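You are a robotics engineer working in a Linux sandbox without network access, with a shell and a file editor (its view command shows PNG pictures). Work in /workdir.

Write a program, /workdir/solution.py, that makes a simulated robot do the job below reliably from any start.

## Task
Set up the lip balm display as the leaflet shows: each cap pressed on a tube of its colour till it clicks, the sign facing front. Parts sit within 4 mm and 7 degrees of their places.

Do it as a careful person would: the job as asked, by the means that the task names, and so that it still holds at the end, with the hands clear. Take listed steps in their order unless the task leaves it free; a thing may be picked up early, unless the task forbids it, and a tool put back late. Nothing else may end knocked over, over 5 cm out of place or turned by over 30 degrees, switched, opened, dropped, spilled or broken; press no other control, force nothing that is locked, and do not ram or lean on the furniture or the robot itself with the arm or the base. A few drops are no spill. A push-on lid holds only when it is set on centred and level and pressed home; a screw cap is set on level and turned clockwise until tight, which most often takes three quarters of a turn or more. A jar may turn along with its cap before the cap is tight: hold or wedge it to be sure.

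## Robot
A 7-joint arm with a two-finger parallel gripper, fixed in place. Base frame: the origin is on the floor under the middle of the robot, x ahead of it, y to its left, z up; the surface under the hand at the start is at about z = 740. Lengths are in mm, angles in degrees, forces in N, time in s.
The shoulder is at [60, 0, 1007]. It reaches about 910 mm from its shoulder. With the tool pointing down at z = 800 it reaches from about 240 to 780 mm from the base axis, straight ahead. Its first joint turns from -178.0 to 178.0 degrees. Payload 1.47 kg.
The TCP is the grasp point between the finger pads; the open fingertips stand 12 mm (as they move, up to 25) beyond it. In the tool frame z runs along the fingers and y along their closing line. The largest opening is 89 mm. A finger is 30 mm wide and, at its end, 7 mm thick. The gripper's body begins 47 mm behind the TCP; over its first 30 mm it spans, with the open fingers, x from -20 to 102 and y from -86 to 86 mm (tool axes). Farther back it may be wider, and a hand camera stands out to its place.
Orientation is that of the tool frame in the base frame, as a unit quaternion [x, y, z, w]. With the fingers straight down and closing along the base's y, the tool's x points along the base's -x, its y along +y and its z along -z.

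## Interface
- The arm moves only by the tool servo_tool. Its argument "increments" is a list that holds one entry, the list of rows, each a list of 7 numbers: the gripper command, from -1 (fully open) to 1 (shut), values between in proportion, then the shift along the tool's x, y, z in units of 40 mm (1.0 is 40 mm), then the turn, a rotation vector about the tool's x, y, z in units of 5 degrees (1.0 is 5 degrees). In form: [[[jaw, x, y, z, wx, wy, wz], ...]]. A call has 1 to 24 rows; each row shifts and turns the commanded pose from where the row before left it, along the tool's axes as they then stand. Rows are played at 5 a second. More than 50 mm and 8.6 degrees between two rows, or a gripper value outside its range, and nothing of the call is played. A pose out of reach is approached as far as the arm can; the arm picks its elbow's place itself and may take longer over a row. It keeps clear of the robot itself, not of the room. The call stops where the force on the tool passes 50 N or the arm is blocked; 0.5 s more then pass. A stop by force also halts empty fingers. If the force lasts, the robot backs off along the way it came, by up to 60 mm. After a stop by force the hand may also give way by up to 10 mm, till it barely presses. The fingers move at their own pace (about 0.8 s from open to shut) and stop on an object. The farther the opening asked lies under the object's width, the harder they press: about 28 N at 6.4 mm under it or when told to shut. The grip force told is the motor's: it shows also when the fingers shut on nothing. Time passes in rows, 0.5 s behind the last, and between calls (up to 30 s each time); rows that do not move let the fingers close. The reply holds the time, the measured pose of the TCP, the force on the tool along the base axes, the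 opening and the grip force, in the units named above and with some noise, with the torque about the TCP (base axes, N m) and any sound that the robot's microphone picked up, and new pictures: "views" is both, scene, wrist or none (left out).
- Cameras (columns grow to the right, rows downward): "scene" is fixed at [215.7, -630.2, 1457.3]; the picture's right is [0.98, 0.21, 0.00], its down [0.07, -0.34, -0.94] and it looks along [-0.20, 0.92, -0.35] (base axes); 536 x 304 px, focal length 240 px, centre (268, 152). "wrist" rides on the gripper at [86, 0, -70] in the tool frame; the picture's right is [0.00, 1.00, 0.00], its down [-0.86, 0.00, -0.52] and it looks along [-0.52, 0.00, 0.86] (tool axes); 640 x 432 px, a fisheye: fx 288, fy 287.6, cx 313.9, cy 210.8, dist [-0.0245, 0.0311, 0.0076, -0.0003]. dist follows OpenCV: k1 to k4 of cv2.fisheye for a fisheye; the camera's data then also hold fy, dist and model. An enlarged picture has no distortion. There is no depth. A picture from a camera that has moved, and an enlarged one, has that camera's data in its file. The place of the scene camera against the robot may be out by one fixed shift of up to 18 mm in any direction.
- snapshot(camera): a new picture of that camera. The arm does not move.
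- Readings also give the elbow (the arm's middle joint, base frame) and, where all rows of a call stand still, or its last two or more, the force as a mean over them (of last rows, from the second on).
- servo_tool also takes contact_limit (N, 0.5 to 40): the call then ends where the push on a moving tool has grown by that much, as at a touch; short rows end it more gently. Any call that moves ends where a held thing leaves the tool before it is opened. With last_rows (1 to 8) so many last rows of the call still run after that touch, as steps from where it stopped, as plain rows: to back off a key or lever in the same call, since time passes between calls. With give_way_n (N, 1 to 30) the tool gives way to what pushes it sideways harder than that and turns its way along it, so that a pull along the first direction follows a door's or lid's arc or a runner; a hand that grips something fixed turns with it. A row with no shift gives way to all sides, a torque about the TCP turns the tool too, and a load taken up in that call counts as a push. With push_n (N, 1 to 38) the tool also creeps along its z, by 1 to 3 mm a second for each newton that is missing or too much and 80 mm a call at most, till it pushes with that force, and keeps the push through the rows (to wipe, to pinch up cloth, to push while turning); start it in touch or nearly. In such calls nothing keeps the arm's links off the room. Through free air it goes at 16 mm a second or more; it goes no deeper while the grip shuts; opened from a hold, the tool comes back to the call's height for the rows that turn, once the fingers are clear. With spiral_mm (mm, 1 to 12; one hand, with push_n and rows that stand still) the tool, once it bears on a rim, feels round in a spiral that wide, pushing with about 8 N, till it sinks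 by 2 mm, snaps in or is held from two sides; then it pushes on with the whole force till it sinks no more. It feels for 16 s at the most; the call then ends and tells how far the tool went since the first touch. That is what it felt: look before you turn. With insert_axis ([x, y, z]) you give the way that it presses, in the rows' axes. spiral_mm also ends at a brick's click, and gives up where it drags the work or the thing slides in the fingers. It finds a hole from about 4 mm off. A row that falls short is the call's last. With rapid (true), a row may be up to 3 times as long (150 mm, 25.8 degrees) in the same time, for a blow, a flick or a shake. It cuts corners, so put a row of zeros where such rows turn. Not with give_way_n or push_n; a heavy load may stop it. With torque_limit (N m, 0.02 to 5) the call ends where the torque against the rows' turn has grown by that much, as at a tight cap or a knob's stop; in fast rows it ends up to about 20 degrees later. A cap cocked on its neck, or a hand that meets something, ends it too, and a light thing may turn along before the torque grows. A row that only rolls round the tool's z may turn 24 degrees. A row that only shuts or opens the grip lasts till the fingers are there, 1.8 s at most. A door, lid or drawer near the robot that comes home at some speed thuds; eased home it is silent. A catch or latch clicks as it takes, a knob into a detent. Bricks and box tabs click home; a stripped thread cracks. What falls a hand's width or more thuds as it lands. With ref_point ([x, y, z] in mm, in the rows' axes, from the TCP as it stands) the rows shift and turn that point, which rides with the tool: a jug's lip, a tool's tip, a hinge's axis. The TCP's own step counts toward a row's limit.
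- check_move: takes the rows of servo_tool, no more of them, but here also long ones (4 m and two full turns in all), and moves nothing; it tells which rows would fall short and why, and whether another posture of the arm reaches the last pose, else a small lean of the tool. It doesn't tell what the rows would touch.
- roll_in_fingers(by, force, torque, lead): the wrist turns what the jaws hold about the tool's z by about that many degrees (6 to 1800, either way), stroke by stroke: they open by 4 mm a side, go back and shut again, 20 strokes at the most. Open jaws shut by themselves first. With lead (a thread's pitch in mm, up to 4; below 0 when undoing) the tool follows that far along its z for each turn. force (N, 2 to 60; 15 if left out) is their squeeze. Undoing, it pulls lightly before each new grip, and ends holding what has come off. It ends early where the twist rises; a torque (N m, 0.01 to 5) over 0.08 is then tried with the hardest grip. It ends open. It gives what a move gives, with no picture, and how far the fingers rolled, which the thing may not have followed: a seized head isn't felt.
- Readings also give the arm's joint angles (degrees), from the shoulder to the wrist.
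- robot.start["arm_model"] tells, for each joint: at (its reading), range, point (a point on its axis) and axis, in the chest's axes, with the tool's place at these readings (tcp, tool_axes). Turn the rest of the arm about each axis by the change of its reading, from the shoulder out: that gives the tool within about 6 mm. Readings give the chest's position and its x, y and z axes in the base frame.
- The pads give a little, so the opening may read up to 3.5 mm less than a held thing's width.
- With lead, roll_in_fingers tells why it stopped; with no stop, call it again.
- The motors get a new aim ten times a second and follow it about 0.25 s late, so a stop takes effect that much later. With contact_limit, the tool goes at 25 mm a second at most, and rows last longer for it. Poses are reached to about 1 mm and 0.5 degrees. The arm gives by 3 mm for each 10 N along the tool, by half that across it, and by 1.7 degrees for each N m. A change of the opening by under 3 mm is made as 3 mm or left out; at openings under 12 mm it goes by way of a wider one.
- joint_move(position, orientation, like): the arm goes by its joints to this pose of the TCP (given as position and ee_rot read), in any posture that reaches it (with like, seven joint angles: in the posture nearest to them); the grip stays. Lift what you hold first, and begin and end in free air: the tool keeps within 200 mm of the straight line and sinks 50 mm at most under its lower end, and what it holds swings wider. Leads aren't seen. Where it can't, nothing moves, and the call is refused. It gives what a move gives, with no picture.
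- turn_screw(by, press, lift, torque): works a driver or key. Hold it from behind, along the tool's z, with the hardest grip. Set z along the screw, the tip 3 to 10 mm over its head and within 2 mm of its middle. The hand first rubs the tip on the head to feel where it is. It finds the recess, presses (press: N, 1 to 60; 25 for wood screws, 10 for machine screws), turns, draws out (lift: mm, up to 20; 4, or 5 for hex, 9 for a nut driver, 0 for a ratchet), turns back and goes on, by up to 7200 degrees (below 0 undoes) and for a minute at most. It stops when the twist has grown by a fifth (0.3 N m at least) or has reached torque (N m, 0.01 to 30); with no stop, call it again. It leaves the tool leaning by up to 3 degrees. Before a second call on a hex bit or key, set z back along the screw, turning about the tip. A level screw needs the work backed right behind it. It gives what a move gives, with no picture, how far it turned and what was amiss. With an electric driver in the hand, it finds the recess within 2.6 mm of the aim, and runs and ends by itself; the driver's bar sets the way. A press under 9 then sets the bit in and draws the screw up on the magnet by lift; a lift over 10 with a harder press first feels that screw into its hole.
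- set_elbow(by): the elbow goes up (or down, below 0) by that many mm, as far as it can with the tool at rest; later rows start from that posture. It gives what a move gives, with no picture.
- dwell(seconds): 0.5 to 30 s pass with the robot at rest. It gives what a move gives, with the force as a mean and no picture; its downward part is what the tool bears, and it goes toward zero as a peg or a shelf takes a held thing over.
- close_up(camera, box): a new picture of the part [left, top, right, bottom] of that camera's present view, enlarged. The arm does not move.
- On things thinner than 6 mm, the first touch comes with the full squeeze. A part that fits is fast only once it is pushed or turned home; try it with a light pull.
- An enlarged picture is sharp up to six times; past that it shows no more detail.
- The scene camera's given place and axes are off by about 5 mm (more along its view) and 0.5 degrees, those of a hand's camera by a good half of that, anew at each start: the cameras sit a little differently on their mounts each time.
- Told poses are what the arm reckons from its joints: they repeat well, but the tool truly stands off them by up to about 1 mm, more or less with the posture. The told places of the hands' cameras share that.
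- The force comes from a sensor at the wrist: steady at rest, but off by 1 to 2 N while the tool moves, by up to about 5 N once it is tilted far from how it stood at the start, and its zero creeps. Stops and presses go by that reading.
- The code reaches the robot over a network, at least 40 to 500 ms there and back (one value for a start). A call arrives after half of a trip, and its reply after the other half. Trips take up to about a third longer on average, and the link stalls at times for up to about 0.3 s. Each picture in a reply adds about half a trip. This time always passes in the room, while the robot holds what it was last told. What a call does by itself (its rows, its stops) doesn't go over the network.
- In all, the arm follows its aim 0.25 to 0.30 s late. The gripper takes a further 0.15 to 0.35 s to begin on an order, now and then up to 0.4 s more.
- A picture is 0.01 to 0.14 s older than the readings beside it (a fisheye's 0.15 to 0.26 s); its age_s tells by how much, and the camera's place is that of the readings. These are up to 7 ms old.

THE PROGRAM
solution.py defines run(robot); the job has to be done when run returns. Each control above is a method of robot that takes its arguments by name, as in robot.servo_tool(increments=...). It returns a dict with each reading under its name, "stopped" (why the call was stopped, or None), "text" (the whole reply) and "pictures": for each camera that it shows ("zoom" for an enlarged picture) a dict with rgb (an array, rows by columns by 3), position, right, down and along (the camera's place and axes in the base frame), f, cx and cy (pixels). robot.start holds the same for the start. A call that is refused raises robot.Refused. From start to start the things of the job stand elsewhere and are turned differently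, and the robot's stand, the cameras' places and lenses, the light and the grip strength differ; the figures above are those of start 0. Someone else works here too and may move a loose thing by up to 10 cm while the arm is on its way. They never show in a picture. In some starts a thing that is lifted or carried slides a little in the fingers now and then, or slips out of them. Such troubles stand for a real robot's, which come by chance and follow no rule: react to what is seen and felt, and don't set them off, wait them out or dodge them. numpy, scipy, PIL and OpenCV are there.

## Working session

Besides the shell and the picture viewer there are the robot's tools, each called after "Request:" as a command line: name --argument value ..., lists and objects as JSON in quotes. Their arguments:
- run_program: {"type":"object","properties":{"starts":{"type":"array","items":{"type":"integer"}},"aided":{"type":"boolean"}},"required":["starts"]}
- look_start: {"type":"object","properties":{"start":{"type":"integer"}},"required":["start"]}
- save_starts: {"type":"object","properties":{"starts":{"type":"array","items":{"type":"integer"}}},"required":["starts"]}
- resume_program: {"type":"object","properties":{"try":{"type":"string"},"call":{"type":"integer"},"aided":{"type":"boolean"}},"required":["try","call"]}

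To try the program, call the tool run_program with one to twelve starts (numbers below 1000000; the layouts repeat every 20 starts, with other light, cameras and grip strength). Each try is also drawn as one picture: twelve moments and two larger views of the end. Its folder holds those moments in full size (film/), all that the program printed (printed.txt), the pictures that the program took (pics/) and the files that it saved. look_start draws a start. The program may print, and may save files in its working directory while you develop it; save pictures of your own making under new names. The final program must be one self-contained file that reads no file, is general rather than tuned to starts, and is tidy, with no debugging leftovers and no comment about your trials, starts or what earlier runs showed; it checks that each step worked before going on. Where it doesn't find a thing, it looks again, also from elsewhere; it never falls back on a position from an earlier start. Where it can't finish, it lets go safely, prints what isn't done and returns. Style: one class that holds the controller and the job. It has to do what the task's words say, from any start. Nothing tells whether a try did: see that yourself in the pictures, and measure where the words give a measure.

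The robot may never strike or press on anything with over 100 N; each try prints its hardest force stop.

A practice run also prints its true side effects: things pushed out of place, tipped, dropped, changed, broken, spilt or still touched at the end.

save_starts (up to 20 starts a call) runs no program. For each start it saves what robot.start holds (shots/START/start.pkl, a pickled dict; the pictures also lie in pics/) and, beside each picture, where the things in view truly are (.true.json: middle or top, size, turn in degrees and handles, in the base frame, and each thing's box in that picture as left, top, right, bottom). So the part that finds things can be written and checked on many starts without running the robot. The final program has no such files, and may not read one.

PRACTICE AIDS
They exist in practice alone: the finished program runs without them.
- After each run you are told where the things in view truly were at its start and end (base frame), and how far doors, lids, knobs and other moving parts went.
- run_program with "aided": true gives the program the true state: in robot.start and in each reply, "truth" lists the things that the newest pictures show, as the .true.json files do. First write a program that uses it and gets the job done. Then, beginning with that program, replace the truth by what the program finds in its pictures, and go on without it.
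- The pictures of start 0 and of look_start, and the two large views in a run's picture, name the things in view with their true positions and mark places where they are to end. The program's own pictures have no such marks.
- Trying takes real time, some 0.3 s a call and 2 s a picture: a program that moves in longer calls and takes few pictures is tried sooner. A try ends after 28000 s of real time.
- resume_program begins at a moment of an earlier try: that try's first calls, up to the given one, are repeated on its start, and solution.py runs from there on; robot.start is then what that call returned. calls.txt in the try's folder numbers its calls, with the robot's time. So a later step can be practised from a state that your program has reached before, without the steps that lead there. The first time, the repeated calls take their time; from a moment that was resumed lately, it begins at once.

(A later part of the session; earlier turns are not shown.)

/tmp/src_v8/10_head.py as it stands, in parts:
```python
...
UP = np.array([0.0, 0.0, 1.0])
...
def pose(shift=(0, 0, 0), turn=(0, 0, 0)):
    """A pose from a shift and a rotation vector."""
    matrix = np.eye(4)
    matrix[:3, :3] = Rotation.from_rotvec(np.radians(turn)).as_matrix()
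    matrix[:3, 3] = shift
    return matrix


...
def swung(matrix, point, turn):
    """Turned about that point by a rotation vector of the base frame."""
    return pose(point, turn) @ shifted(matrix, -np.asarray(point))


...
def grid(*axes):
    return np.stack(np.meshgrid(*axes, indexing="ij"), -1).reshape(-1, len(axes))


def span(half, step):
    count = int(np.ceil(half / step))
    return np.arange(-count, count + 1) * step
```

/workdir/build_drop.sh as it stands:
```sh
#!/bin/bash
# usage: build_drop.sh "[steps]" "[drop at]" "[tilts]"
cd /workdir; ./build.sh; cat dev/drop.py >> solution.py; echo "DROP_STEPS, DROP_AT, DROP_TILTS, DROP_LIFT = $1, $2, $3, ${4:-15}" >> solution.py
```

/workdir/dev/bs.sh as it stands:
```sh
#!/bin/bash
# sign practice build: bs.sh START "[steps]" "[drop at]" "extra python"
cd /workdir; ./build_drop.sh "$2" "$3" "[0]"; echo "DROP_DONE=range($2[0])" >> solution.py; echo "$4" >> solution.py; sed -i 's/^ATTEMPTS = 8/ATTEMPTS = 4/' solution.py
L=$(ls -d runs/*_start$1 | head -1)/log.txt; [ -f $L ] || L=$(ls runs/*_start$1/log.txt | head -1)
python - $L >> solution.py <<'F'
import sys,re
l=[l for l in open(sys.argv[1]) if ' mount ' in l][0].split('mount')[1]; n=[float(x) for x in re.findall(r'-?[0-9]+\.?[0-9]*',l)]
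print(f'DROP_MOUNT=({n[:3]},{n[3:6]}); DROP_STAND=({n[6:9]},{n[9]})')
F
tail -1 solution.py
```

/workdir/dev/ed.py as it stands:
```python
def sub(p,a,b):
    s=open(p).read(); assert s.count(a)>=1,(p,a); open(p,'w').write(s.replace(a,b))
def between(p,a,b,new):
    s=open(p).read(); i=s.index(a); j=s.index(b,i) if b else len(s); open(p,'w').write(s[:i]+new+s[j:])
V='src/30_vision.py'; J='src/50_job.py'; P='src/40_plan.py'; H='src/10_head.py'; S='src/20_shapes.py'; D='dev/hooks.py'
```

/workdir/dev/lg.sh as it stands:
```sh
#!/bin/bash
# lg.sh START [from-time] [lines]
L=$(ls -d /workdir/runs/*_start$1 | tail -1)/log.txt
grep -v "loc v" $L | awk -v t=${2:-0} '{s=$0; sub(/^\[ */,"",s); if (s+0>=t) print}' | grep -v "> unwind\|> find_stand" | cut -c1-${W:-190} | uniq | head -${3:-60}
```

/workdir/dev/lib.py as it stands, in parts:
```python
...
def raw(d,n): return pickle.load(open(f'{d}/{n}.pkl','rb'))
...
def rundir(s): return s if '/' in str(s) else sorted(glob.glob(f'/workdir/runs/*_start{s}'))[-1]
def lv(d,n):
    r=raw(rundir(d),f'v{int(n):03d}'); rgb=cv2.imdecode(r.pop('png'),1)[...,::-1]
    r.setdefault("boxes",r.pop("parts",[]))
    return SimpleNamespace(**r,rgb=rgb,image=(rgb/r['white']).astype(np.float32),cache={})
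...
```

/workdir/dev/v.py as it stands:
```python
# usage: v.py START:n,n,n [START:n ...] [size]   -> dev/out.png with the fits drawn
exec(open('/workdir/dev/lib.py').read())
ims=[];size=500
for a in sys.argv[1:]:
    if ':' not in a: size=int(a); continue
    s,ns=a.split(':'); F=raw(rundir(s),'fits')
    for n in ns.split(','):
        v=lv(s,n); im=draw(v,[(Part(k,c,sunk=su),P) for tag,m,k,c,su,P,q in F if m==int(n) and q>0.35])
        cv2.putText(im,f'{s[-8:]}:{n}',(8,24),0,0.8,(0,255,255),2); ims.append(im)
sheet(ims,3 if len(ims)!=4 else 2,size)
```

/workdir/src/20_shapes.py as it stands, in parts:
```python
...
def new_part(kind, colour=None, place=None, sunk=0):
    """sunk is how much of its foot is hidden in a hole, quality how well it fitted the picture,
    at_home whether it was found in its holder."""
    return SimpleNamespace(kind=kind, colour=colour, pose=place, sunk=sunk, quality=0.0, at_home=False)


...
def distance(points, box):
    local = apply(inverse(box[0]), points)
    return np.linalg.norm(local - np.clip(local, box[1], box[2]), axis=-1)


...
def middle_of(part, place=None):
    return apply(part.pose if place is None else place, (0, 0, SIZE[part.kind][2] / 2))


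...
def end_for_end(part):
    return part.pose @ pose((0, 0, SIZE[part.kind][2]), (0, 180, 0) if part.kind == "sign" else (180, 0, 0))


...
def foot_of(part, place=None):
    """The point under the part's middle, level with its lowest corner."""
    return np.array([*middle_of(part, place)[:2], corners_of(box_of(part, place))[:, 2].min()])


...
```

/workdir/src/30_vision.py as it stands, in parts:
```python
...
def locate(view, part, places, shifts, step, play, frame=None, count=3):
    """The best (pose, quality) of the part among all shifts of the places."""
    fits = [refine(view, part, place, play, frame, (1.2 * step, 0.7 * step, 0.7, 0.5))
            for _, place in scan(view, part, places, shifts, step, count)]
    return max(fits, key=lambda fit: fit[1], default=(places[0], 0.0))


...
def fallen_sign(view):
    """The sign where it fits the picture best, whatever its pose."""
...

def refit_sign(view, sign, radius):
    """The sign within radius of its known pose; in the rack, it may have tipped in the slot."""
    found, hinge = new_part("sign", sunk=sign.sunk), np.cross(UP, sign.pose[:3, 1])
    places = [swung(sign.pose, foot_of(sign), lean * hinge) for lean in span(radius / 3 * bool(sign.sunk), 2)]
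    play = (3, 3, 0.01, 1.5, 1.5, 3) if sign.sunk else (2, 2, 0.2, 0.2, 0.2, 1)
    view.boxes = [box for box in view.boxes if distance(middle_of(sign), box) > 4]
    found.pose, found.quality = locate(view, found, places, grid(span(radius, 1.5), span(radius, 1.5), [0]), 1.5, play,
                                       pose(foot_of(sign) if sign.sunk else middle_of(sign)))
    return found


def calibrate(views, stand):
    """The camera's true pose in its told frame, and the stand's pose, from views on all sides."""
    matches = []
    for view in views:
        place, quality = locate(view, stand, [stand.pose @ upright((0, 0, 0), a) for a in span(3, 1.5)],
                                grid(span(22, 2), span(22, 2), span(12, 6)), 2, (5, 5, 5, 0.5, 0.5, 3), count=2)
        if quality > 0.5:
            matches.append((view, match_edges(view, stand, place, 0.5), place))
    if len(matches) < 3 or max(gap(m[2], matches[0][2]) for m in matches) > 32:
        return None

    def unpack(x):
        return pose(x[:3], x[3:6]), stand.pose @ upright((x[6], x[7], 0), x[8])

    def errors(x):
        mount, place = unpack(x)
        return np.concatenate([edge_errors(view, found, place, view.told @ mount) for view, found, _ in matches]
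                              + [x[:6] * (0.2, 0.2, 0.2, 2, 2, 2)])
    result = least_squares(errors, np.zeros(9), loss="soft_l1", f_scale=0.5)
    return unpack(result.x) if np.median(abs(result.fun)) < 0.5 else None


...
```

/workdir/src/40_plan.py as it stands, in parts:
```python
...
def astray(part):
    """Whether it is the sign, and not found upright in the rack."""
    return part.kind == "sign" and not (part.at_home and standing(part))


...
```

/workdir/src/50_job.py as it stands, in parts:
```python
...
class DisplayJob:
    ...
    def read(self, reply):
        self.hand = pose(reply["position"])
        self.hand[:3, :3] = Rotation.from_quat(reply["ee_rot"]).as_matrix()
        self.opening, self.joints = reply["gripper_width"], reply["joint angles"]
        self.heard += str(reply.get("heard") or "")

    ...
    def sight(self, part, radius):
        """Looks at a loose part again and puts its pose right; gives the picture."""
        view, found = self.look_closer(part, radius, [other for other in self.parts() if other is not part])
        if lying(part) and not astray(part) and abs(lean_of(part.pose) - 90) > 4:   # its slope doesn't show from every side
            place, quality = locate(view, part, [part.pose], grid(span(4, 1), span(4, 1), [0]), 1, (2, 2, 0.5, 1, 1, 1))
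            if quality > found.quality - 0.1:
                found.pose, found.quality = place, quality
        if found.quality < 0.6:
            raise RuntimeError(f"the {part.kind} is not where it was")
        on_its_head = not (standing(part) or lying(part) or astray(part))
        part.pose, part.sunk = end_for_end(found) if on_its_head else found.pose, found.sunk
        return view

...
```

Request:
resume_program --try "056_start132" --call 336 --aided true

```text
start 132: the program ran to its end; ended at 782 s after 135 calls; force stops 0; side effects: none; picture: runs/060_start132/film.png
truly, at the start (base frame, mm): display stand middle [400.0, 279.0, 766.0], turned -173.0 degrees; mint lip balm middle [304.0, 463.0, 776.0], turned -116.0 degrees; rose lip balm middle [237.0, 474.0, 776.0], turned -91.0 degrees; honey lip balm middle [320.0, 529.0, 776.0], turned -66.0 degrees; mint lip balm middle [263.0, 436.0, 776.0], turned -41.0 degrees; rose lip balm middle [346.0, 491.0, 776.0], turned -16.0 degrees; honey lip balm middle [279.0, 502.0, 776.0], turned 9.0 degrees; sign post middle [593.0, 340.0, 806.0], turned -50.0 degrees; sign post middle [632.0, 294.0, 806.0], turned -140.0 degrees; display sign middle [640.0, 340.0, 781.0], turned -50.0 degrees; balm cap middle [583.0, 141.0, 757.0], turned 127.0 degrees; balm cap middle [556.0, 178.0, 757.0], turned 127.0 degrees; balm cap middle [516.0, 148.0, 757.0], turned 127.0 degrees; balm cap middle [503.0, 81.0, 757.0], turned 127.0 degrees; pale rail middle [127.0, 573.0, 747.0], turned -40.0 degrees; pouring block middle [292.0, 482.0, 750.0], turned -56.0 degrees
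truly, at the end (base frame, mm): display stand middle [400.0, 279.0, 766.0], turned -173.0 degrees; mint lip balm middle [440.0, 329.0, 781.0], turned -80.0 degrees; rose lip balm middle [400.0, 278.0, 803.0], turned -133.0 degrees; honey lip balm middle [350.0, 319.0, 781.0], turned -40.0 degrees; mint lip balm middle [445.0, 283.0, 803.0], turned -125.0 degrees; rose lip balm middle [395.0, 324.0, 781.0], turned -12.0 degrees; honey lip balm middle [356.0, 272.0, 803.0], turned -93.0 degrees; sign post middle [473.0, 237.0, 824.0], turned -173.0 degrees; sign post middle [338.0, 222.0, 824.0], turned 7.0 degrees; display sign middle [548.0, 281.0, 752.0], turned -105.0 degrees; balm cap middle [445.0, 283.0, 830.0], turned 157.0 degrees; balm cap middle [395.0, 324.0, 808.0], turned -151.0 degrees; balm cap middle [350.0, 319.0, 808.0], turned -149.0 degrees; balm cap middle [440.0, 329.0, 808.0], turned -153.0 degrees; balm cap middle [400.0, 278.0, 830.0], turned 124.0 degrees; balm cap middle [356.0, 272.0, 830.0], turned 144.0 degrees
sign: dropped on purpose
sign: the sign is not where it was
sign: the sign is not where it was
sign: the sign is not where it was
FAILED sign
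```

```bash
cd /workdir && dev/lg.sh 132 640 30; grep -B1 "^.\{15\}!! the sign is not where" runs/060_start132/log.txt | cut -c1-150; python dev/v.py 059_start132/../runs/x 2>/dev/null; n=$(grep -B1 -m1 "!! the sign is not where" runs/060_start132/log.txt | grep -o "v[0-9]*" | head -1 | tr -d v); python dev/v.py 132:$n,$((n-1)) runs/059_start132:43 500
```

```text
[ 644.0] > do_step sign  call 26
[ 651.0]   > inspect sign call 29
[ 651.0]   > take_stock call 30
[ 658.8]     sheet v21 sign  [514.6 289.8 751.7] yaw -104.8 lean 87.1 q 0.93 err [ 0.4 -0.4  1.5] tilt 85 yaw -105.0
[ 667.2]     sheet v29 sign  [514.8 290.2 751.1] yaw -105.1 lean 83.9 q 0.91 err [ 0.3 -0.4  2.8] tilt 85 yaw -105.0
[ 667.2]   > stand_sign_up sign call 54
[ 667.2]     > pick sign   call 54
[ 667.2]       grip [559. 329. 785.] roll -41 pitch 18*-1 open 78.0 cost 8.25 strain 2.0
[ 679.9]       !! the sign is not where it was
[ 679.9]     !! the sign is not where it was
[ 679.9]   !! the sign is not where it was
[ 679.9] > get_clear call 58
[ 686.8] > do_step sign  call 62
[ 693.8]   > inspect sign call 65
[ 693.8]   > take_stock call 66
[ 702.2]     sheet v44 sign  [514.8 289.8 751.9] yaw -104.7 lean 87.0 q 0.93 err [ 0.5 -0.4  1.7] tilt 85 yaw -105.0
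[ 710.1]     sheet v52 sign  [514.9 290.1 751.2] yaw -105.1 lean 83.8 q 0.91 err [ 0.4 -0.5  2.9] tilt 85 yaw -105.0
[ 710.1]   > stand_sign_up sign call 89
[ 710.1]     > pick sign   call 89
[ 710.1]       grip [559. 329. 785.] roll -41 pitch 18*-1 open 78.0 cost 8.25 strain 1.8
[ 723.7]       !! the sign is not where it was
[ 723.7]     !! the sign is not where it was
[ 723.7]   !! the sign is not where it was
[ 723.7] > get_clear call 93
[ 730.7] > do_step sign  call 97
[ 737.8]   > inspect sign call 100
[ 737.8]   > take_stock call 101
[ 746.2]     sheet v68 sign  [514.8 290.2 752.1] yaw -104.7 lean 86.2 q 0.95 err [ 0.5 -0.1  2.4] tilt 85 yaw -105.0
[ 754.5]     sheet v75 sign  [514.8 290.5 751.1] yaw -105.1 lean 84.0 q 0.92 err [ 0.3 -0.   2.7] tilt 85 yaw -105.0
[ 754.5]   > stand_sign_up sign call 125
[ 679.9]       loc v31 sign  [515.8 289.8 751.1] yaw -105.3 lean 83.9 q 0.55 err [ 1.2 -0.9  2.8] tilt 85 yaw -105.0
[ 679.9]       !! the sign is not where it was
--
[ 723.7]       loc v54 sign  [514.2 289.9 751.3] yaw -105.0 lean 83.9 q 0.55 err [-0.4 -0.6  3. ] tilt 85 yaw -105.0
[ 723.7]       !! the sign is not where it was
--
[ 778.9]       loc v79 sign  [516.3 293.1 751.1] yaw -105.6 lean 84.1 q 0.56 err [1.7 2.2 2.7] tilt 85 yaw -105.0
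[ 778.9]       !! the sign is not where it was
```

View /workdir/dev/out.png

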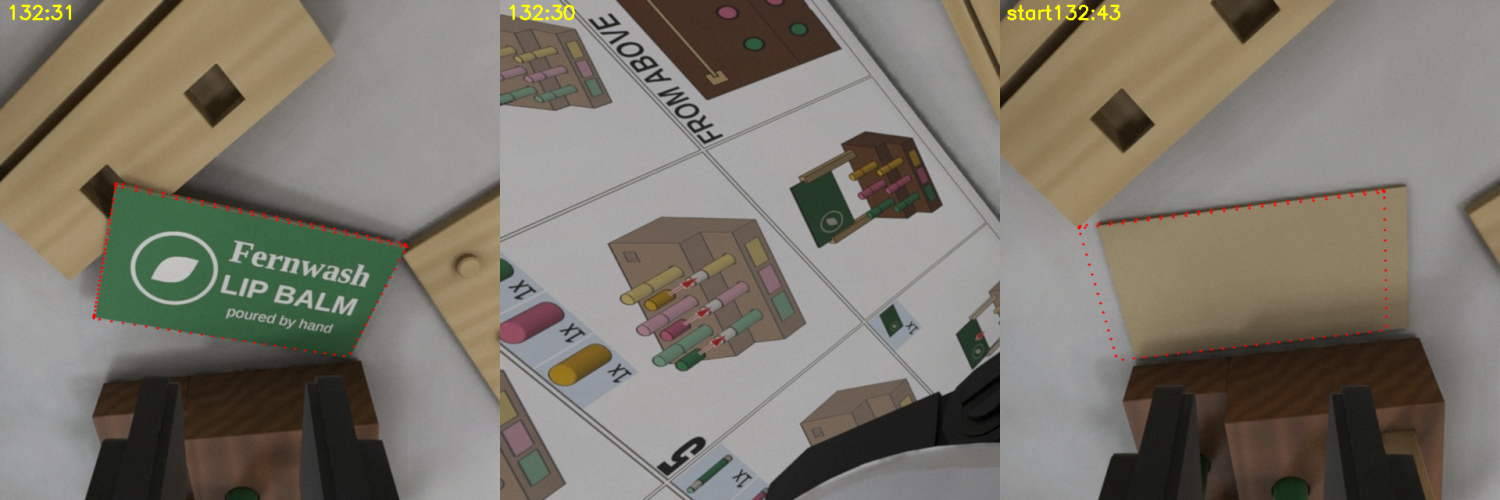

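```bash
cd /workdir && cat > dev/e.py <<'E'
exec(open('dev/ed.py').read())
between(V,'def refit_sign(','def calibrate(','''def refit_sign(view, sign, radius):
    """The sign within radius of its known pose, or wherever it shows whole; in the rack, it may have tipped in the slot."""
    view.boxes = [box for box in view.boxes if distance(middle_of(sign), box) > 4]
    found, hinge = new_part("sign", sunk=sign.sunk) if sign.sunk else fallen_sign(view), np.cross(UP, sign.pose[:3, 1])
    if found.pose is None:
        places = [swung(sign.pose, foot_of(sign), lean * hinge) for lean in span(radius / 3 * bool(sign.sunk), 2)]
        play = (3, 3, 0.01, 1.5, 1.5, 3) if sign.sunk else (2, 2, 0.7, 0.7, 0.7, 1)
        found.pose, found.quality = locate(view, found, places, grid(span(radius, 1.5), span(radius, 1.5), [0]), 1.5, play,
                                           pose(foot_of(sign) if sign.sunk else middle_of(sign)))
    elif found.pose[:3, 2] @ sign.pose[:3, 2] < 0:
        found.pose = end_for_end(found)
    return found


''')
sub(J,"if found.quality < 0.6:","if found.quality < (0.5 if astray(part) else 0.6):")
E
python dev/e.py; python - <<'E'
exec(open('/workdir/dev/lib.py').read())
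for r,n0,ns in ((132,29,(31,54,79)),(127,27,(28,29,30,57)),('runs/059_start132',41,(43,66))):
    F=raw(rundir(r),'fits'); P=[P for tag,m,k,c,su,P,q in F if m==n0 and tag=='sheet'][0]
    for n in ns:
        v=lv(r,n); f=refit_sign(v,new_part('sign',place=P),3 if n in (30,57) else 24); t=[t for t in v.truth if 'display sign' in t['name']][0]
        print(r,n,f'{f.quality:.2f}',(middle_of(f)-t['centre']).round(1))
E
dev/bs.sh 132 "[14]" "[14]" "DROP_FRACTION=0.55"
```

```text
132 31 0.85 [ 0.2 -0.6 -0.3]
132 54 0.84 [ 0.5 -1.9 -0.8]
132 79 0.98 [ 0.4 -1.   0.5]
127 28 0.95 [-0.  -1.7  0.1]
127 29 0.92 [-0.1 -2.3  0.4]
127 30 0.55 [ 0.  -1.6  0.5]
127 57 0.91 [-1.4 -2.4 -0.1]
runs/059_start132 43 0.75 [ 1.2 -0.5  0.6]
runs/059_start132 66 0.88 [ 0.9 -0.9  0.5]
1992 solution.py
DROP_MOUNT=([1.01, -0.24, 1.51],[-0.18, 0.02, 0.03]); DROP_STAND=([400.3, 278.7, 740.0],-173.5)
```

Request:
resume_program --try "056_start132" --call 336 --aided true

```text
start 132: the program crashed; ended at 866 s after 149 calls; force stops 0; side effects: none; picture: runs/061_start132/film.png
truly, at the start (base frame, mm): display stand middle [400.0, 279.0, 766.0], turned -173.0 degrees; mint lip balm middle [304.0, 463.0, 776.0], turned -116.0 degrees; rose lip balm middle [237.0, 474.0, 776.0], turned -91.0 degrees; honey lip balm middle [320.0, 529.0, 776.0], turned -66.0 degrees; mint lip balm middle [263.0, 436.0, 776.0], turned -41.0 degrees; rose lip balm middle [346.0, 491.0, 776.0], turned -16.0 degrees; honey lip balm middle [279.0, 502.0, 776.0], turned 9.0 degrees; sign post middle [593.0, 340.0, 806.0], turned -50.0 degrees; sign post middle [632.0, 294.0, 806.0], turned -140.0 degrees; display sign middle [640.0, 340.0, 781.0], turned -50.0 degrees; balm cap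 middle [583.0, 141.0, 757.0], turned 127.0 degrees; balm cap middle [556.0, 178.0, 757.0], turned 127.0 degrees; balm cap middle [516.0, 148.0, 757.0], turned 127.0 degrees; balm cap middle [503.0, 81.0, 757.0], turned 127.0 degrees; pale rail middle [127.0, 573.0, 747.0], turned -40.0 degrees; pouring block middle [292.0, 482.0, 750.0], turned -56.0 degrees
truly, at the end (base frame, mm): display stand middle [400.0, 279.0, 766.0], turned -173.0 degrees; mint lip balm middle [440.0, 329.0, 781.0], turned -80.0 degrees; rose lip balm middle [400.0, 278.0, 803.0], turned -133.0 degrees; honey lip balm middle [350.0, 319.0, 781.0], turned -40.0 degrees; mint lip balm middle [445.0, 283.0, 803.0], turned -125.0 degrees; rose lip balm middle [395.0, 324.0, 781.0], turned -12.0 degrees; honey lip balm middle [356.0, 272.0, 803.0], turned -93.0 degrees; sign post middle [474.0, 238.0, 824.0], turned -173.0 degrees; sign post middle [338.0, 222.0, 824.0], turned 7.0 degrees; display sign middle [664.0, 342.0, 759.0], turned -133.0 degrees; balm cap middle [445.0, 283.0, 830.0], turned 157.0 degrees; balm cap middle [395.0, 324.0, 808.0], turned -151.0 degrees; balm cap middle [350.0, 319.0, 808.0], turned -149.0 degrees; balm cap middle [440.0, 329.0, 808.0], turned -153.0 degrees; balm cap middle [400.0, 278.0, 830.0], turned 124.0 degrees; balm cap middle [356.0, 272.0, 830.0], turned 144.0 degrees
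sign: dropped on purpose
Traceback (most recent call last):
  File "solution.py", line 1952, in run
    try: _run(_Robot(robot))
         ~~~~^^^^^^^^^^^^^^^
  File "solution.py", line 1886, in run
    DisplayJob(robot).run()
    ~~~~~~~~~~~~~~~~~~~~~^^
  File "solution.py", line 2033, in _scenario
    if not self.persist(step.name, self.do_step, step): print("FAILED", step.name); break
           ~~~~~~~~~~~~^^^^^^^^^^^^^^^^^^^^^^^^^^^^^^^
  File "solution.py", line 1862, in persist
    action(*arguments, attempt)
    ~~~~~~^^^^^^^^^^^^^^^^^^^^^
  File "solution.py", line 1929, in g
    try: return f(self, *a, **k)
                ~^^^^^^^^^^^^^^^
  File "solution.py", line 1842, in do_step
    self.fetch(step, attempt < 3)
    ~~~~~~~~~~^^^^^^^^^^^^^^^^^^^
  File "solution.py", line 1788, in fetch
    self.stand_sign_up(part)
    ~~~~~~~~~~~~~~~~~~^^^^^^
  File "solution.py", line 1929, in g
    try: return f(self, *a, **k)
                ~^^^^^^^^^^^^^^^
  File "solution.py", line 1762, in stand_sign_up
    if self.pick(sign, lambda hold: on_end * by_top_corner(hold)):
       ~~~~~~~~~^^^^^^^^^^^^^^^^^^^^^^^^^^^^^^^^^^^^^^^^^^^^^^^^^
  File "solution.py", line 1929, in g
    try: return f(self, *a, **k)
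                ~^^^^^^^^^^^^^^^
  File "solution.py", line 1453, in pick
    grip, places = plan()
                   ~~~~^^
  File "solution.py", line 1451, in plan
    return next(((grip, places) for places in choices if (grip := self.choose_grip(part, places))), (None, None))
  File "solution.py", line 1451, in <genexpr>
    return next(((grip, places) for places in choices if (grip := self.choose_grip(part, places))), (None, None))
                                                                  ~~~~~~~~~~~~~~~~^^^^^^^^^^^^^^
  File "solution.py", line 1965, in choose_grip
    g = _cg(self, part, places); h = g and g.hand
  File "solution.py", line 1441, in choose_grip
    cost += self.easiest(places(grip.hold), grip)[0]
                         ~~~~~~^^^^^^^^^^^
  File "solution.py", line 1762, in <lambda>
    if self.pick(sign, lambda hold: on_end * by_top_corner(hold)):
                                    ~~~~~~~^~~~~~~~~~~~~~~~~~~~~
TypeError: can't multiply sequence by non-int of type 'numpy.bool'
```

```bash
cd /workdir && ls && wc -l src/*.py && cat dev/bs.sh dev/lg.sh build.sh build_drop.sh
```

```text
build.sh
build_drop.sh
dev
log.txt
pics
runs
shots
solution.py
src
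start0
  158 src/10_head.py
  236 src/20_shapes.py
  372 src/30_vision.py
  212 src/40_plan.py
  908 src/50_job.py
 1886 total
#!/bin/bash
# sign practice build: bs.sh START "[steps]" "[drop at]" "extra python"
cd /workdir; ./build_drop.sh "$2" "$3" "[0]"; echo "DROP_DONE=range($2[0])" >> solution.py; echo "$4" >> solution.py; sed -i 's/^ATTEMPTS = 8/ATTEMPTS = 4/' solution.py
L=$(ls -d runs/*_start$1 | head -1)/log.txt; [ -f $L ] || L=$(ls runs/*_start$1/log.txt | head -1)
python - $L >> solution.py <<'F'
import sys,re
l=[l for l in open(sys.argv[1]) if ' mount ' in l][0].split('mount')[1]; n=[float(x) for x in re.findall(r'-?[0-9]+\.?[0-9]*',l)]
print(f'DROP_MOUNT=({n[:3]},{n[3:6]}); DROP_STAND=({n[6:9]},{n[9]})')
F
tail -1 solution.py
#!/bin/bash
# lg.sh START [from-time] [lines]
L=$(ls -d /workdir/runs/*_start$1 | tail -1)/log.txt
grep -v "loc v" $L | awk -v t=${2:-0} '{s=$0; sub(/^\[ */,"",s); if (s+0>=t) print}' | grep -v "> unwind\|> find_stand" | cut -c1-${W:-190} | uniq | head -${3:-60}
#!/bin/bash
cd /workdir
cat src/*.py > solution.py
if [ "$1" != final ]; then cat dev/hooks.py >> solution.py; fi
python -c "import solution" && rm -rf __pycache__ && wc -l solution.py
#!/bin/bash
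# usage: build_drop.sh "[steps]" "[drop at]" "[tilts]"
cd /workdir; ./build.sh; cat dev/drop.py >> solution.py; echo "DROP_STEPS, DROP_AT, DROP_TILTS, DROP_LIFT = $1, $2, $3, ${4:-15}" >> solution.py
```

```bash
cd /workdir && cat src/10_head.py src/20_shapes.py
```

```text
"""Sets up the lip balm display in the order of its leaflet.

Parts are found by fitting their outlines to close-ups of the wrist camera, whose mount is first
calibrated on the stand. Each part is measured again in the fingers, in the same picture as the
place that it goes to, and is then set in by touch.

Poses are 4 x 4 matrices, lengths mm, angles degrees. A part's frame lies in the middle of its foot
with z along its height. Stand, rack and sign face their -y; a post's slot opens to its +x.
"""
from functools import lru_cache, partial
from types import SimpleNamespace

import cv2
import numpy as np
from scipy.ndimage import distance_transform_edt
from scipy.optimize import least_squares
from scipy.spatial.transform import Rotation

# The kit
TABLE = 740.0
COLUMNS = {"mint": -45.0, "rose": 0.0, "honey": 45.0}   # the stand's x, as the leaflet shows
ROWS = {"back": (1.8, 52.0), "front": (-45.3, 30.0)}    # the stand's y, and the step's height
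STEP_Y = -23.0
TUBE_HOLE, TUBE_DEPTH = 8.7, 20.0
POST_X, POST_Y, POST_HOLE, POST_DEPTH = 68.1, 49.9, 7.35, 30.0
SHOULDER_OF_TUBE = 49.0
SLOT_DEPTH = 47.0
RACK_SLOT, RACK_HOLE = (0.0, 18.0, 68.0, 2.2), (30.0, -16.0, 8.5, 8.5)   # (x, y, half sizes)
LOGO = (-34.4, -1.5, 35.0)   # on the sign
SIZE = {"stand": (176.0, 140.0, 52.0), "tube": (15.3, 15.3, 62.5), "cap": (16.1, 16.1, 18.0),
        "post": (14.0, 14.0, 125.0), "sign": (132.0, 3.0, 70.0),
        "block": (144.0, 90.0, 20.0), "board": (144.0, 90.0, 8.0), "rack": (150.0, 68.0, 18.0),
        "empty rack": (150.0, 68.0, 18.0)}
HOLDERS = {"tube": "block", "cap": "board", "post": "rack", "sign": "rack"}
HOLDER_COLOURS = {"block": "blue", "board": "wood", "rack": "wood"}
RESTS = {"tube": ("blue", 5, 16), "cap": ("wood", 8, 0),   # in its holder: (its colour, foot's height, hidden)
         "post": ("wood", 4, 16), "sign": ("wood", 6, 13)}
GROUNDS = [("table", 0, 0), ("wood", 8, 0), ("blue", 20, 0), ("wood", 18, 0), ("brown", 30, 0), ("brown", 52, 0)]
SINKS = {"tube": TUBE_DEPTH, "cap": SIZE["tube"][2] - SHOULDER_OF_TUBE, "post": POST_DEPTH, "sign": SLOT_DEPTH}
PATCHES = {"tube": (None, 5, 45, 24), "cap": (None, 5, 45, 24),   # (colour, least and most size, radius)
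           "post": ("wood", 18, 150, 80), "sign": ("green", 22, 110, 60)}
FAINTEST_HOLLOW = {"cap": 0.2, "post": 0.1}   # the contrast of a mouth or a slot
SLOPES = (-63, -48, -34, -21, -10, 10, 21, 34, 48, 63)   # at which a fallen part is looked for, leaning on something
KIT_RADIUS = 500.0   # round the stand
TURNS = {"tube": 15, "cap": 15, "post": 90, "sign": 180}   # steps of yaw at which it can be gripped
GRIPS = {"tube": (45, 15), "cap": (11, 19.5), "post": (108, 13), "sign": (59, 13)}   # (its z, the tool's z)
ASIDES = {"tube": (0, -8, 8, -11, 11), "cap": (0, -8, 8, -11, 11),   # of the fingers, from the part's axis
          "post": (0, -8, 8), "sign": (0, -20, 20)}
RIGHTING_GRIPS = {   # of a lying part: (the hand's yaw from its z, the hand's pitch, its z at the fingertips)
    "tube": ((0, -25, 34), (0, -40, 34), (180, 62, 32), (180, 48, 34)), "cap": ((0, -10, 17.5), (180, 62, 1)),
    "post": ((0, -25, 95), (0, -40, 95), (180, 62, 90), (180, 45, 90), (180, 25, 95))}
WIDTHS = {"tube": 15.2, "cap": 17.1, "post": 14.1, "sign": 2.8}   # as the jaws read them

# The robot
SHOULDER = np.array([60.0, 0.0, 1007.0])
ARM_LENGTH, ARM_FOLDED = 642.0, 128.0   # shoulder to wrist
WRIST_BEHIND, WRIST_ASIDE = 246.8, 76.0   # from the TCP
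UPPER_ARM, FOREARM, FOREARM_DROOP = 297.5, 351.0, 12.7
WRIST_ROLL = 140.0
PLAIN_JOINTS = (-18.0, 0.0, 114.0, 0.0, 84.0, 0.0)   # but for the first: elbow up, fingers down, camera outward
FLIPPED_JOINTS = (10.0, 0.0, 110.0, 0.0, -45.0, 0.0)   # likewise, with the wrist bent upward
HIGH = 1090.0   # of the TCP, over the leaflet
FINGERTIP, FINGER_HALF = 25.0, 15.5   # beyond the TCP at small openings; half a finger's width
FULL_OPENING, OPEN = 89.0, 25.0
GIVE = 0.6   # mm per N, of arm and fingers
STATIONS = ((0, 330, 30), (-15, 420, 45), (22, 300, 14), (-22, 330, 30),   # of the hand, to look round:
            (-15, 300, 14), (20, 400, 45), (50, 330, 28), (-50, 330, 28))  # (azimuth, radius, pitch)
ATTEMPTS = 8
UP = np.array([0.0, 0.0, 1.0])


# ---------------------------------------------------------------- poses

def wrap(angle):
    return (angle + 180.0) % 360.0 - 180.0


def heading(vector):
    return np.degrees(np.arctan2(vector[1], vector[0]))


def along(angle):
    return np.array([np.cos(np.radians(angle)), np.sin(np.radians(angle)), 0.0])


def unit(vector):
    return vector / np.maximum(np.linalg.norm(vector, axis=-1, keepdims=True), 1e-9)


def pose(shift=(0, 0, 0), turn=(0, 0, 0)):
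    """A pose from a shift and a rotation vector."""
    matrix = np.eye(4)
    matrix[:3, :3] = Rotation.from_rotvec(np.radians(turn)).as_matrix()
    matrix[:3, 3] = shift
    return matrix


def upright(point, yaw=0.0):
    return pose(point, (0, 0, yaw))


def hand_pose(point, yaw, pitch=0.0):
    """Fingers down, the camera's side toward yaw; pitch raises that side."""
    return upright(point, yaw) @ pose(turn=(180, 0, 0)) @ pose(turn=(0, pitch, 0))


def hand_yaw(hand):
    return heading(hand[:3, 1]) + 90.0


def inverse(matrix):
    return np.linalg.inv(matrix)


def apply(matrix, points):
    return np.asarray(points, float) @ matrix[:3, :3].T + matrix[:3, 3]


def shifted(matrix, shift):
    return pose(shift) @ matrix


def raised(matrix, height):
    return shifted(matrix, height * UP)


def backed(hand, height):
    """Raised by that height, on a way square to the fingers' closing line."""
    way = UP - hand[2, 1] * hand[:3, 1]
    return shifted(hand, way * height / way[2])


def swung(matrix, point, turn):
    """Turned about that point by a rotation vector of the base frame."""
    return pose(point, turn) @ shifted(matrix, -np.asarray(point))


def turn_of(matrix):
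    return np.degrees(Rotation.from_matrix(matrix[:3, :3]).as_rotvec())


def lean_of(matrix):
    return np.degrees(np.arccos(np.clip(matrix[2, 2], -1, 1)))


def gap(a, b):
    """The level distance between two poses."""
    return np.linalg.norm(a[:2, 3] - b[:2, 3])


def grid(*axes):
    return np.stack(np.meshgrid(*axes, indexing="ij"), -1).reshape(-1, len(axes))


def span(half, step):
    count = int(np.ceil(half / step))
    return np.arange(-count, count + 1) * step


# ---------------------------------------------------------------- shapes of the parts

def new_part(kind, colour=None, place=None, sunk=0):
    """sunk is how much of its foot is hidden in a hole, quality how well it fitted the picture,
    at_home whether it was found in its holder."""
    return SimpleNamespace(kind=kind, colour=colour, pose=place, sunk=sunk, quality=0.0, at_home=False)


def ring(centre, radius, count):
    """Points, tangents and outward normals of a level circle."""
    out = np.array([along(a) for a in np.arange(count) * 360.0 / count])
    return np.asarray(centre) + radius * out, np.cross(UP, out), out


def segment(a, b, count):
    a, b = np.asarray(a, float), np.asarray(b, float)
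    return a + np.outer((np.arange(count) + 0.5) / count, b - a), np.tile(unit(b - a), (count, 1))


def polyline(corners, spacing):
    return [segment(a, b, max(3, int(np.linalg.norm(np.subtract(a, b)) / spacing)))
            for a, b in zip(corners, corners[1:])]


def rectangle(x, y, wide, deep, z, spacing):
    return polyline(np.array([(-1, -1, 0), (1, -1, 0), (1, 1, 0), (-1, 1, 0), (-1, -1, 0)]) * (wide, deep, 0) + (x, y, z), spacing)


def round_edges(rings, sides, eye):
    """Visible edges of a turned part; rings are (radius, z, faces), faces being 'side',
    'top' (all round, seen from above), 'foot' (from below) or 'far' (the half turned away)."""
    edges = []
    for radius, z, faces in rings:
        points, tangents, out = ring((0, 0, z), radius, 36)
        near = ((eye - points) * out).sum(1) > 0
        seen = (("side" in faces) & near | ("far" in faces and eye[2] > z) & ~near
                | ("top" in faces and eye[2] > z) | ("foot" in faces and eye[2] < z))
        edges.append((points[seen], tangents[seen]))
    distance = np.hypot(*eye[:2])
    for radius, low, high, count in sides:
        if distance > radius and distance > 0.1 * abs(eye[2]):
            for side in (-1, 1):
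                foot = radius * along(heading(eye) + side * np.degrees(np.arccos(radius / distance)))
                edges.append(segment(foot + low * UP, foot + high * UP, count))
    return edges


def box_edges(low, high, eye, counts):
    """Visible edges of a box, with counts points on those along x, y and z."""
    limits, edges = np.array([low, high], float), []
    for axis in range(3):
        others = [(axis + 1) % 3, (axis + 2) % 3]
        for sides in ((0, 0), (0, 1), (1, 0), (1, 1)):
            ends = limits.copy()
            ends[:, others] = limits[sides, others]
            if ((eye - ends[0])[others] * (2 * np.array(sides) - 1) > 0).any():
                edges.append(segment(ends[0], ends[1], counts[axis]))
    return edges


def stand_edges(eye):
    edges = [ring((x, y, z), TUBE_HOLE, 20)[:2] for x in COLUMNS.values() for y, z in ROWS.values()]
    (wide, deep, top), low = np.array(SIZE["stand"]) / (2, 2, 1), ROWS["front"][1]
    for side in (-1, 1):
        edges += rectangle(side * POST_X, POST_Y, POST_HOLE, POST_HOLE, top, 2.4)
        if side * eye[0] < wide:
            edges += polyline([(side * wide, STEP_Y, top), (side * wide, deep, top)], 5)
            edges += polyline([(side * wide, -deep, low), (side * wide, -45, low)], 5)
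    if eye[1] < deep:
        edges += polyline([(-wide, deep, top), (wide, deep, top)], 5)
    if eye[1] > -deep:
        edges += polyline([(-wide, -deep, low), (wide, -deep, low)], 5)
    return edges


def post_edges(eye):
    half, top, lip, back = 6.82, SIZE["post"][2] - 0.2, 2.2, 1.0
    edges = [(points, tangents) for points, tangents in box_edges((-half, -half, 0), (half, half, top), eye, (10, 10, 14))
             if points[0, 2] < top or eye[2] <= top]
    if eye[2] > top:
        corners = [(back, lip), (half, lip), (half, half), (-half, half)]
        corners += [(x, -y) for x, y in corners[::-1]] + corners[:1]
        edges += polyline([(x, y, top) for x, y in corners], 1.3)
    if eye[0] > half:
        edges += [segment((half, y, top - SLOT_DEPTH), (half, y, top), 8) for y in (-lip, lip)]
    return edges


def outline(kind, eye):
    """Points and tangents of the edges that show from eye, all in the part's frame."""
    wide, deep, top = np.array(SIZE[kind]) / (2, 2, 1)
    if kind == "tube":
        edges = round_edges([(7.4, 0.3, "side foot"), (wide, 8.5, "side"), (6.75, SHOULDER_OF_TUBE, "side"),
                             (6.0, top, "top")], [(wide, 9, 47, 14), (6.75, 52, 61, 5)], eye)
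    elif kind == "cap":
        edges = round_edges([(wide, 0, "side foot"), (wide - 0.1, top - 0.7, "far" if eye[2] > top else "side")],
                            [(wide, 1, top - 2, 8)], eye)
    elif kind == "post":
        edges = post_edges(eye)
    elif kind == "sign":
        edges = box_edges((-wide, -deep, 0), (wide, deep, top), eye, (24, 5, 14) if abs(eye[1]) > 30 else (12, 14, 5))
    elif kind == "stand":
        edges = stand_edges(eye)
    elif kind == "empty rack":
        edges = [edge for shape in ((0, 0, wide, deep), RACK_SLOT, RACK_HOLE, (-RACK_HOLE[0], *RACK_HOLE[1:]))
                 for edge in rectangle(*shape, top, 5)]
    else:
        edges = box_edges((-wide, -deep, 0), (wide, deep, top), eye, (16, 12, 2))
    return np.vstack([e[0] for e in edges]), np.vstack([e[1] for e in edges])


def skin(kind, colour, eye):
    """The colour of the part's faces that show from eye, and points on them, in its frame."""
    wide, deep, top = np.array(SIZE[kind]) / (2, 2, 1)
    if kind == "stand":
        columns = [-82, -58, -22, 22, 58, 82]
        return "brown", np.vstack([grid(columns, [-12, 25, 63], [top]), grid(columns, [-58], [ROWS["front"][1]])])
    if kind in (*HOLDER_COLOURS, "empty rack"):
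        return colour, grid(np.linspace(8 - wide, wide - 8, 7), np.linspace(6 - deep, deep - 6, 3), [top])
    if kind == "sign" and abs(eye[1]) > 30:
        return "green" if eye[1] < 0 else "wood", grid(span(55, 22), [0], [20, 40, 62])
    if kind == "sign":
        return "wood", grid(span(55, 11), [0], [top])
    flank = np.array([0.85 * wide * along(heading(eye) + a) for a in (-50, -15, 15, 50)])
    if kind == "post":
        return "wood", np.vstack([flank + z * UP for z in (30, 50, 70, 90, 110)])
    faces = [ring((0, 0, top), 0.55 * wide, 8)[0]] if eye[2] > top else []
    if np.hypot(*eye[:2]) > 0.35 * abs(eye[2] - top) or not faces:
        faces += [flank + z * UP for z in ((24, 34, 44) if kind == "tube" else (4, 9, 14))]
    return colour, np.vstack(faces)


def fingertip(opening):
    return FINGERTIP - 13.0 * (opening / FULL_OPENING) ** 3


def finger_boxes(opening):
    """The boxes (low, high) of the fingers and their links in the tool frame."""
    half, reach, boxes = opening / 2, fingertip(opening), []
    for x, inner, outer, near, far in ((15.5, 0.0, 7.5, -45, 0), (11, 7, 14, -50, -18), (18, 0, 28, -72, -40)):
        boxes += [((-x, half + inner, reach + near), (x, half + outer, reach + far)),
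                  ((-x, -half - outer, reach + near), (x, -half - inner, reach + far))]
    return boxes + [((-40, -56, -150), (40, 56, -47))]


def box_of(part, place=None):
    """The part's box: (pose, low, high)."""
    wide, deep, top = np.array(SIZE[part.kind]) / (2, 2, 1)
    return part.pose if place is None else place, np.array([-wide, -deep, 0]), np.array([wide, deep, top])


def corners_of(box):
    return apply(box[0], grid(*zip(box[1], box[2])))


def distance(points, box):
    local = apply(inverse(box[0]), points)
    return np.linalg.norm(local - np.clip(local, box[1], box[2]), axis=-1)


def behind(points, boxes, eye):
    """Which points the boxes hide from the eye."""
    blocked = np.zeros(len(points), bool)
    for place, low, high in boxes:
        start = apply(inverse(place), eye)
        rays = (apply(inverse(place), points) - start)[:, None]
        crossings = (np.array([low, high]) - start) / np.where(abs(rays) < 1e-9, 1e-9, rays)
        enters, leaves = crossings.min(1).max(1), crossings.max(1).min(1)
        blocked |= (enters < leaves) & (enters < 0.97) & (leaves > 0)
    return blocked


def levels_at(points, boxes):
    """How high over the table these upright boxes reach at the points, or right beside them."""
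    flat = points * (1, 1, 0) + (TABLE + 1) * UP
    return np.max([(distance(flat, box) < 5) * box[2][2] for box in boxes], 0)


def middle_of(part, place=None):
    return apply(part.pose if place is None else place, (0, 0, SIZE[part.kind][2] / 2))


def standing(part):
    return lean_of(part.pose) < 20


def lying(part):
    return 20 <= lean_of(part.pose) < 160


def laid(kind, slope=0.0):
    """From a level frame on the ground under a lying part's middle, x along the part, to the part's frame."""
    wide, _, top = SIZE[kind]
    height = (wide * np.cos(np.radians(slope)) + top * abs(np.sin(np.radians(slope)))) / 2
    return pose((0, 0, height), (0, 90 - slope, 0)) @ pose((0, 0, -top / 2))


def end_for_end(part):
    return part.pose @ pose((0, 0, SIZE[part.kind][2]), (0, 180, 0) if part.kind == "sign" else (180, 0, 0))


def on_edge(roll):
    """From a level frame under the standing sign to its own frame, with the sign rolled in its plane."""
    wide, _, top = SIZE["sign"]
    return pose((0, 0, (wide if roll % 180 else top) / 2), (0, roll, 0)) @ pose((0, 0, -top / 2))


def foot_of(part, place=None):
    """The point under the part's middle, level with its lowest corner."""
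    return np.array([*middle_of(part, place)[:2], corners_of(box_of(part, place))[:, 2].min()])


def grounded(sign, place):
    """That pose of the sign, set on the table if it is within a few mm of it, and flat if nearly so."""
    if foot_of(sign, place)[2] > TABLE + 5:
        return place
    place = flattened(sign, place) if abs(place[2, 1]) > 0.998 else place
    return raised(place, TABLE - foot_of(sign, place)[2])


def flattened(sign, place):
    """That pose of the sign, turned level about its middle."""
    normal = place[:3, 1] * np.sign(place[2, 1])
    return swung(place, middle_of(sign, place), np.degrees(np.arccos(min(normal[2], 1))) * unit(np.cross(normal, UP)))


def axis_of(part, place=None):
    """Points along the part's axis, from its foot to its top."""
    return apply(part.pose if place is None else place, grid([0], [0], np.linspace(0, SIZE[part.kind][2], 12)))


def ground_under(part):
    """The point under the part's middle, at the level on which it rests."""
    sunk = SIZE[part.kind][0] / 2 * np.sin(np.radians(lean_of(part.pose))) * lying(part)
    return np.array([*middle_of(part)[:2], axis_of(part)[:, 2].min() - sunk])
```

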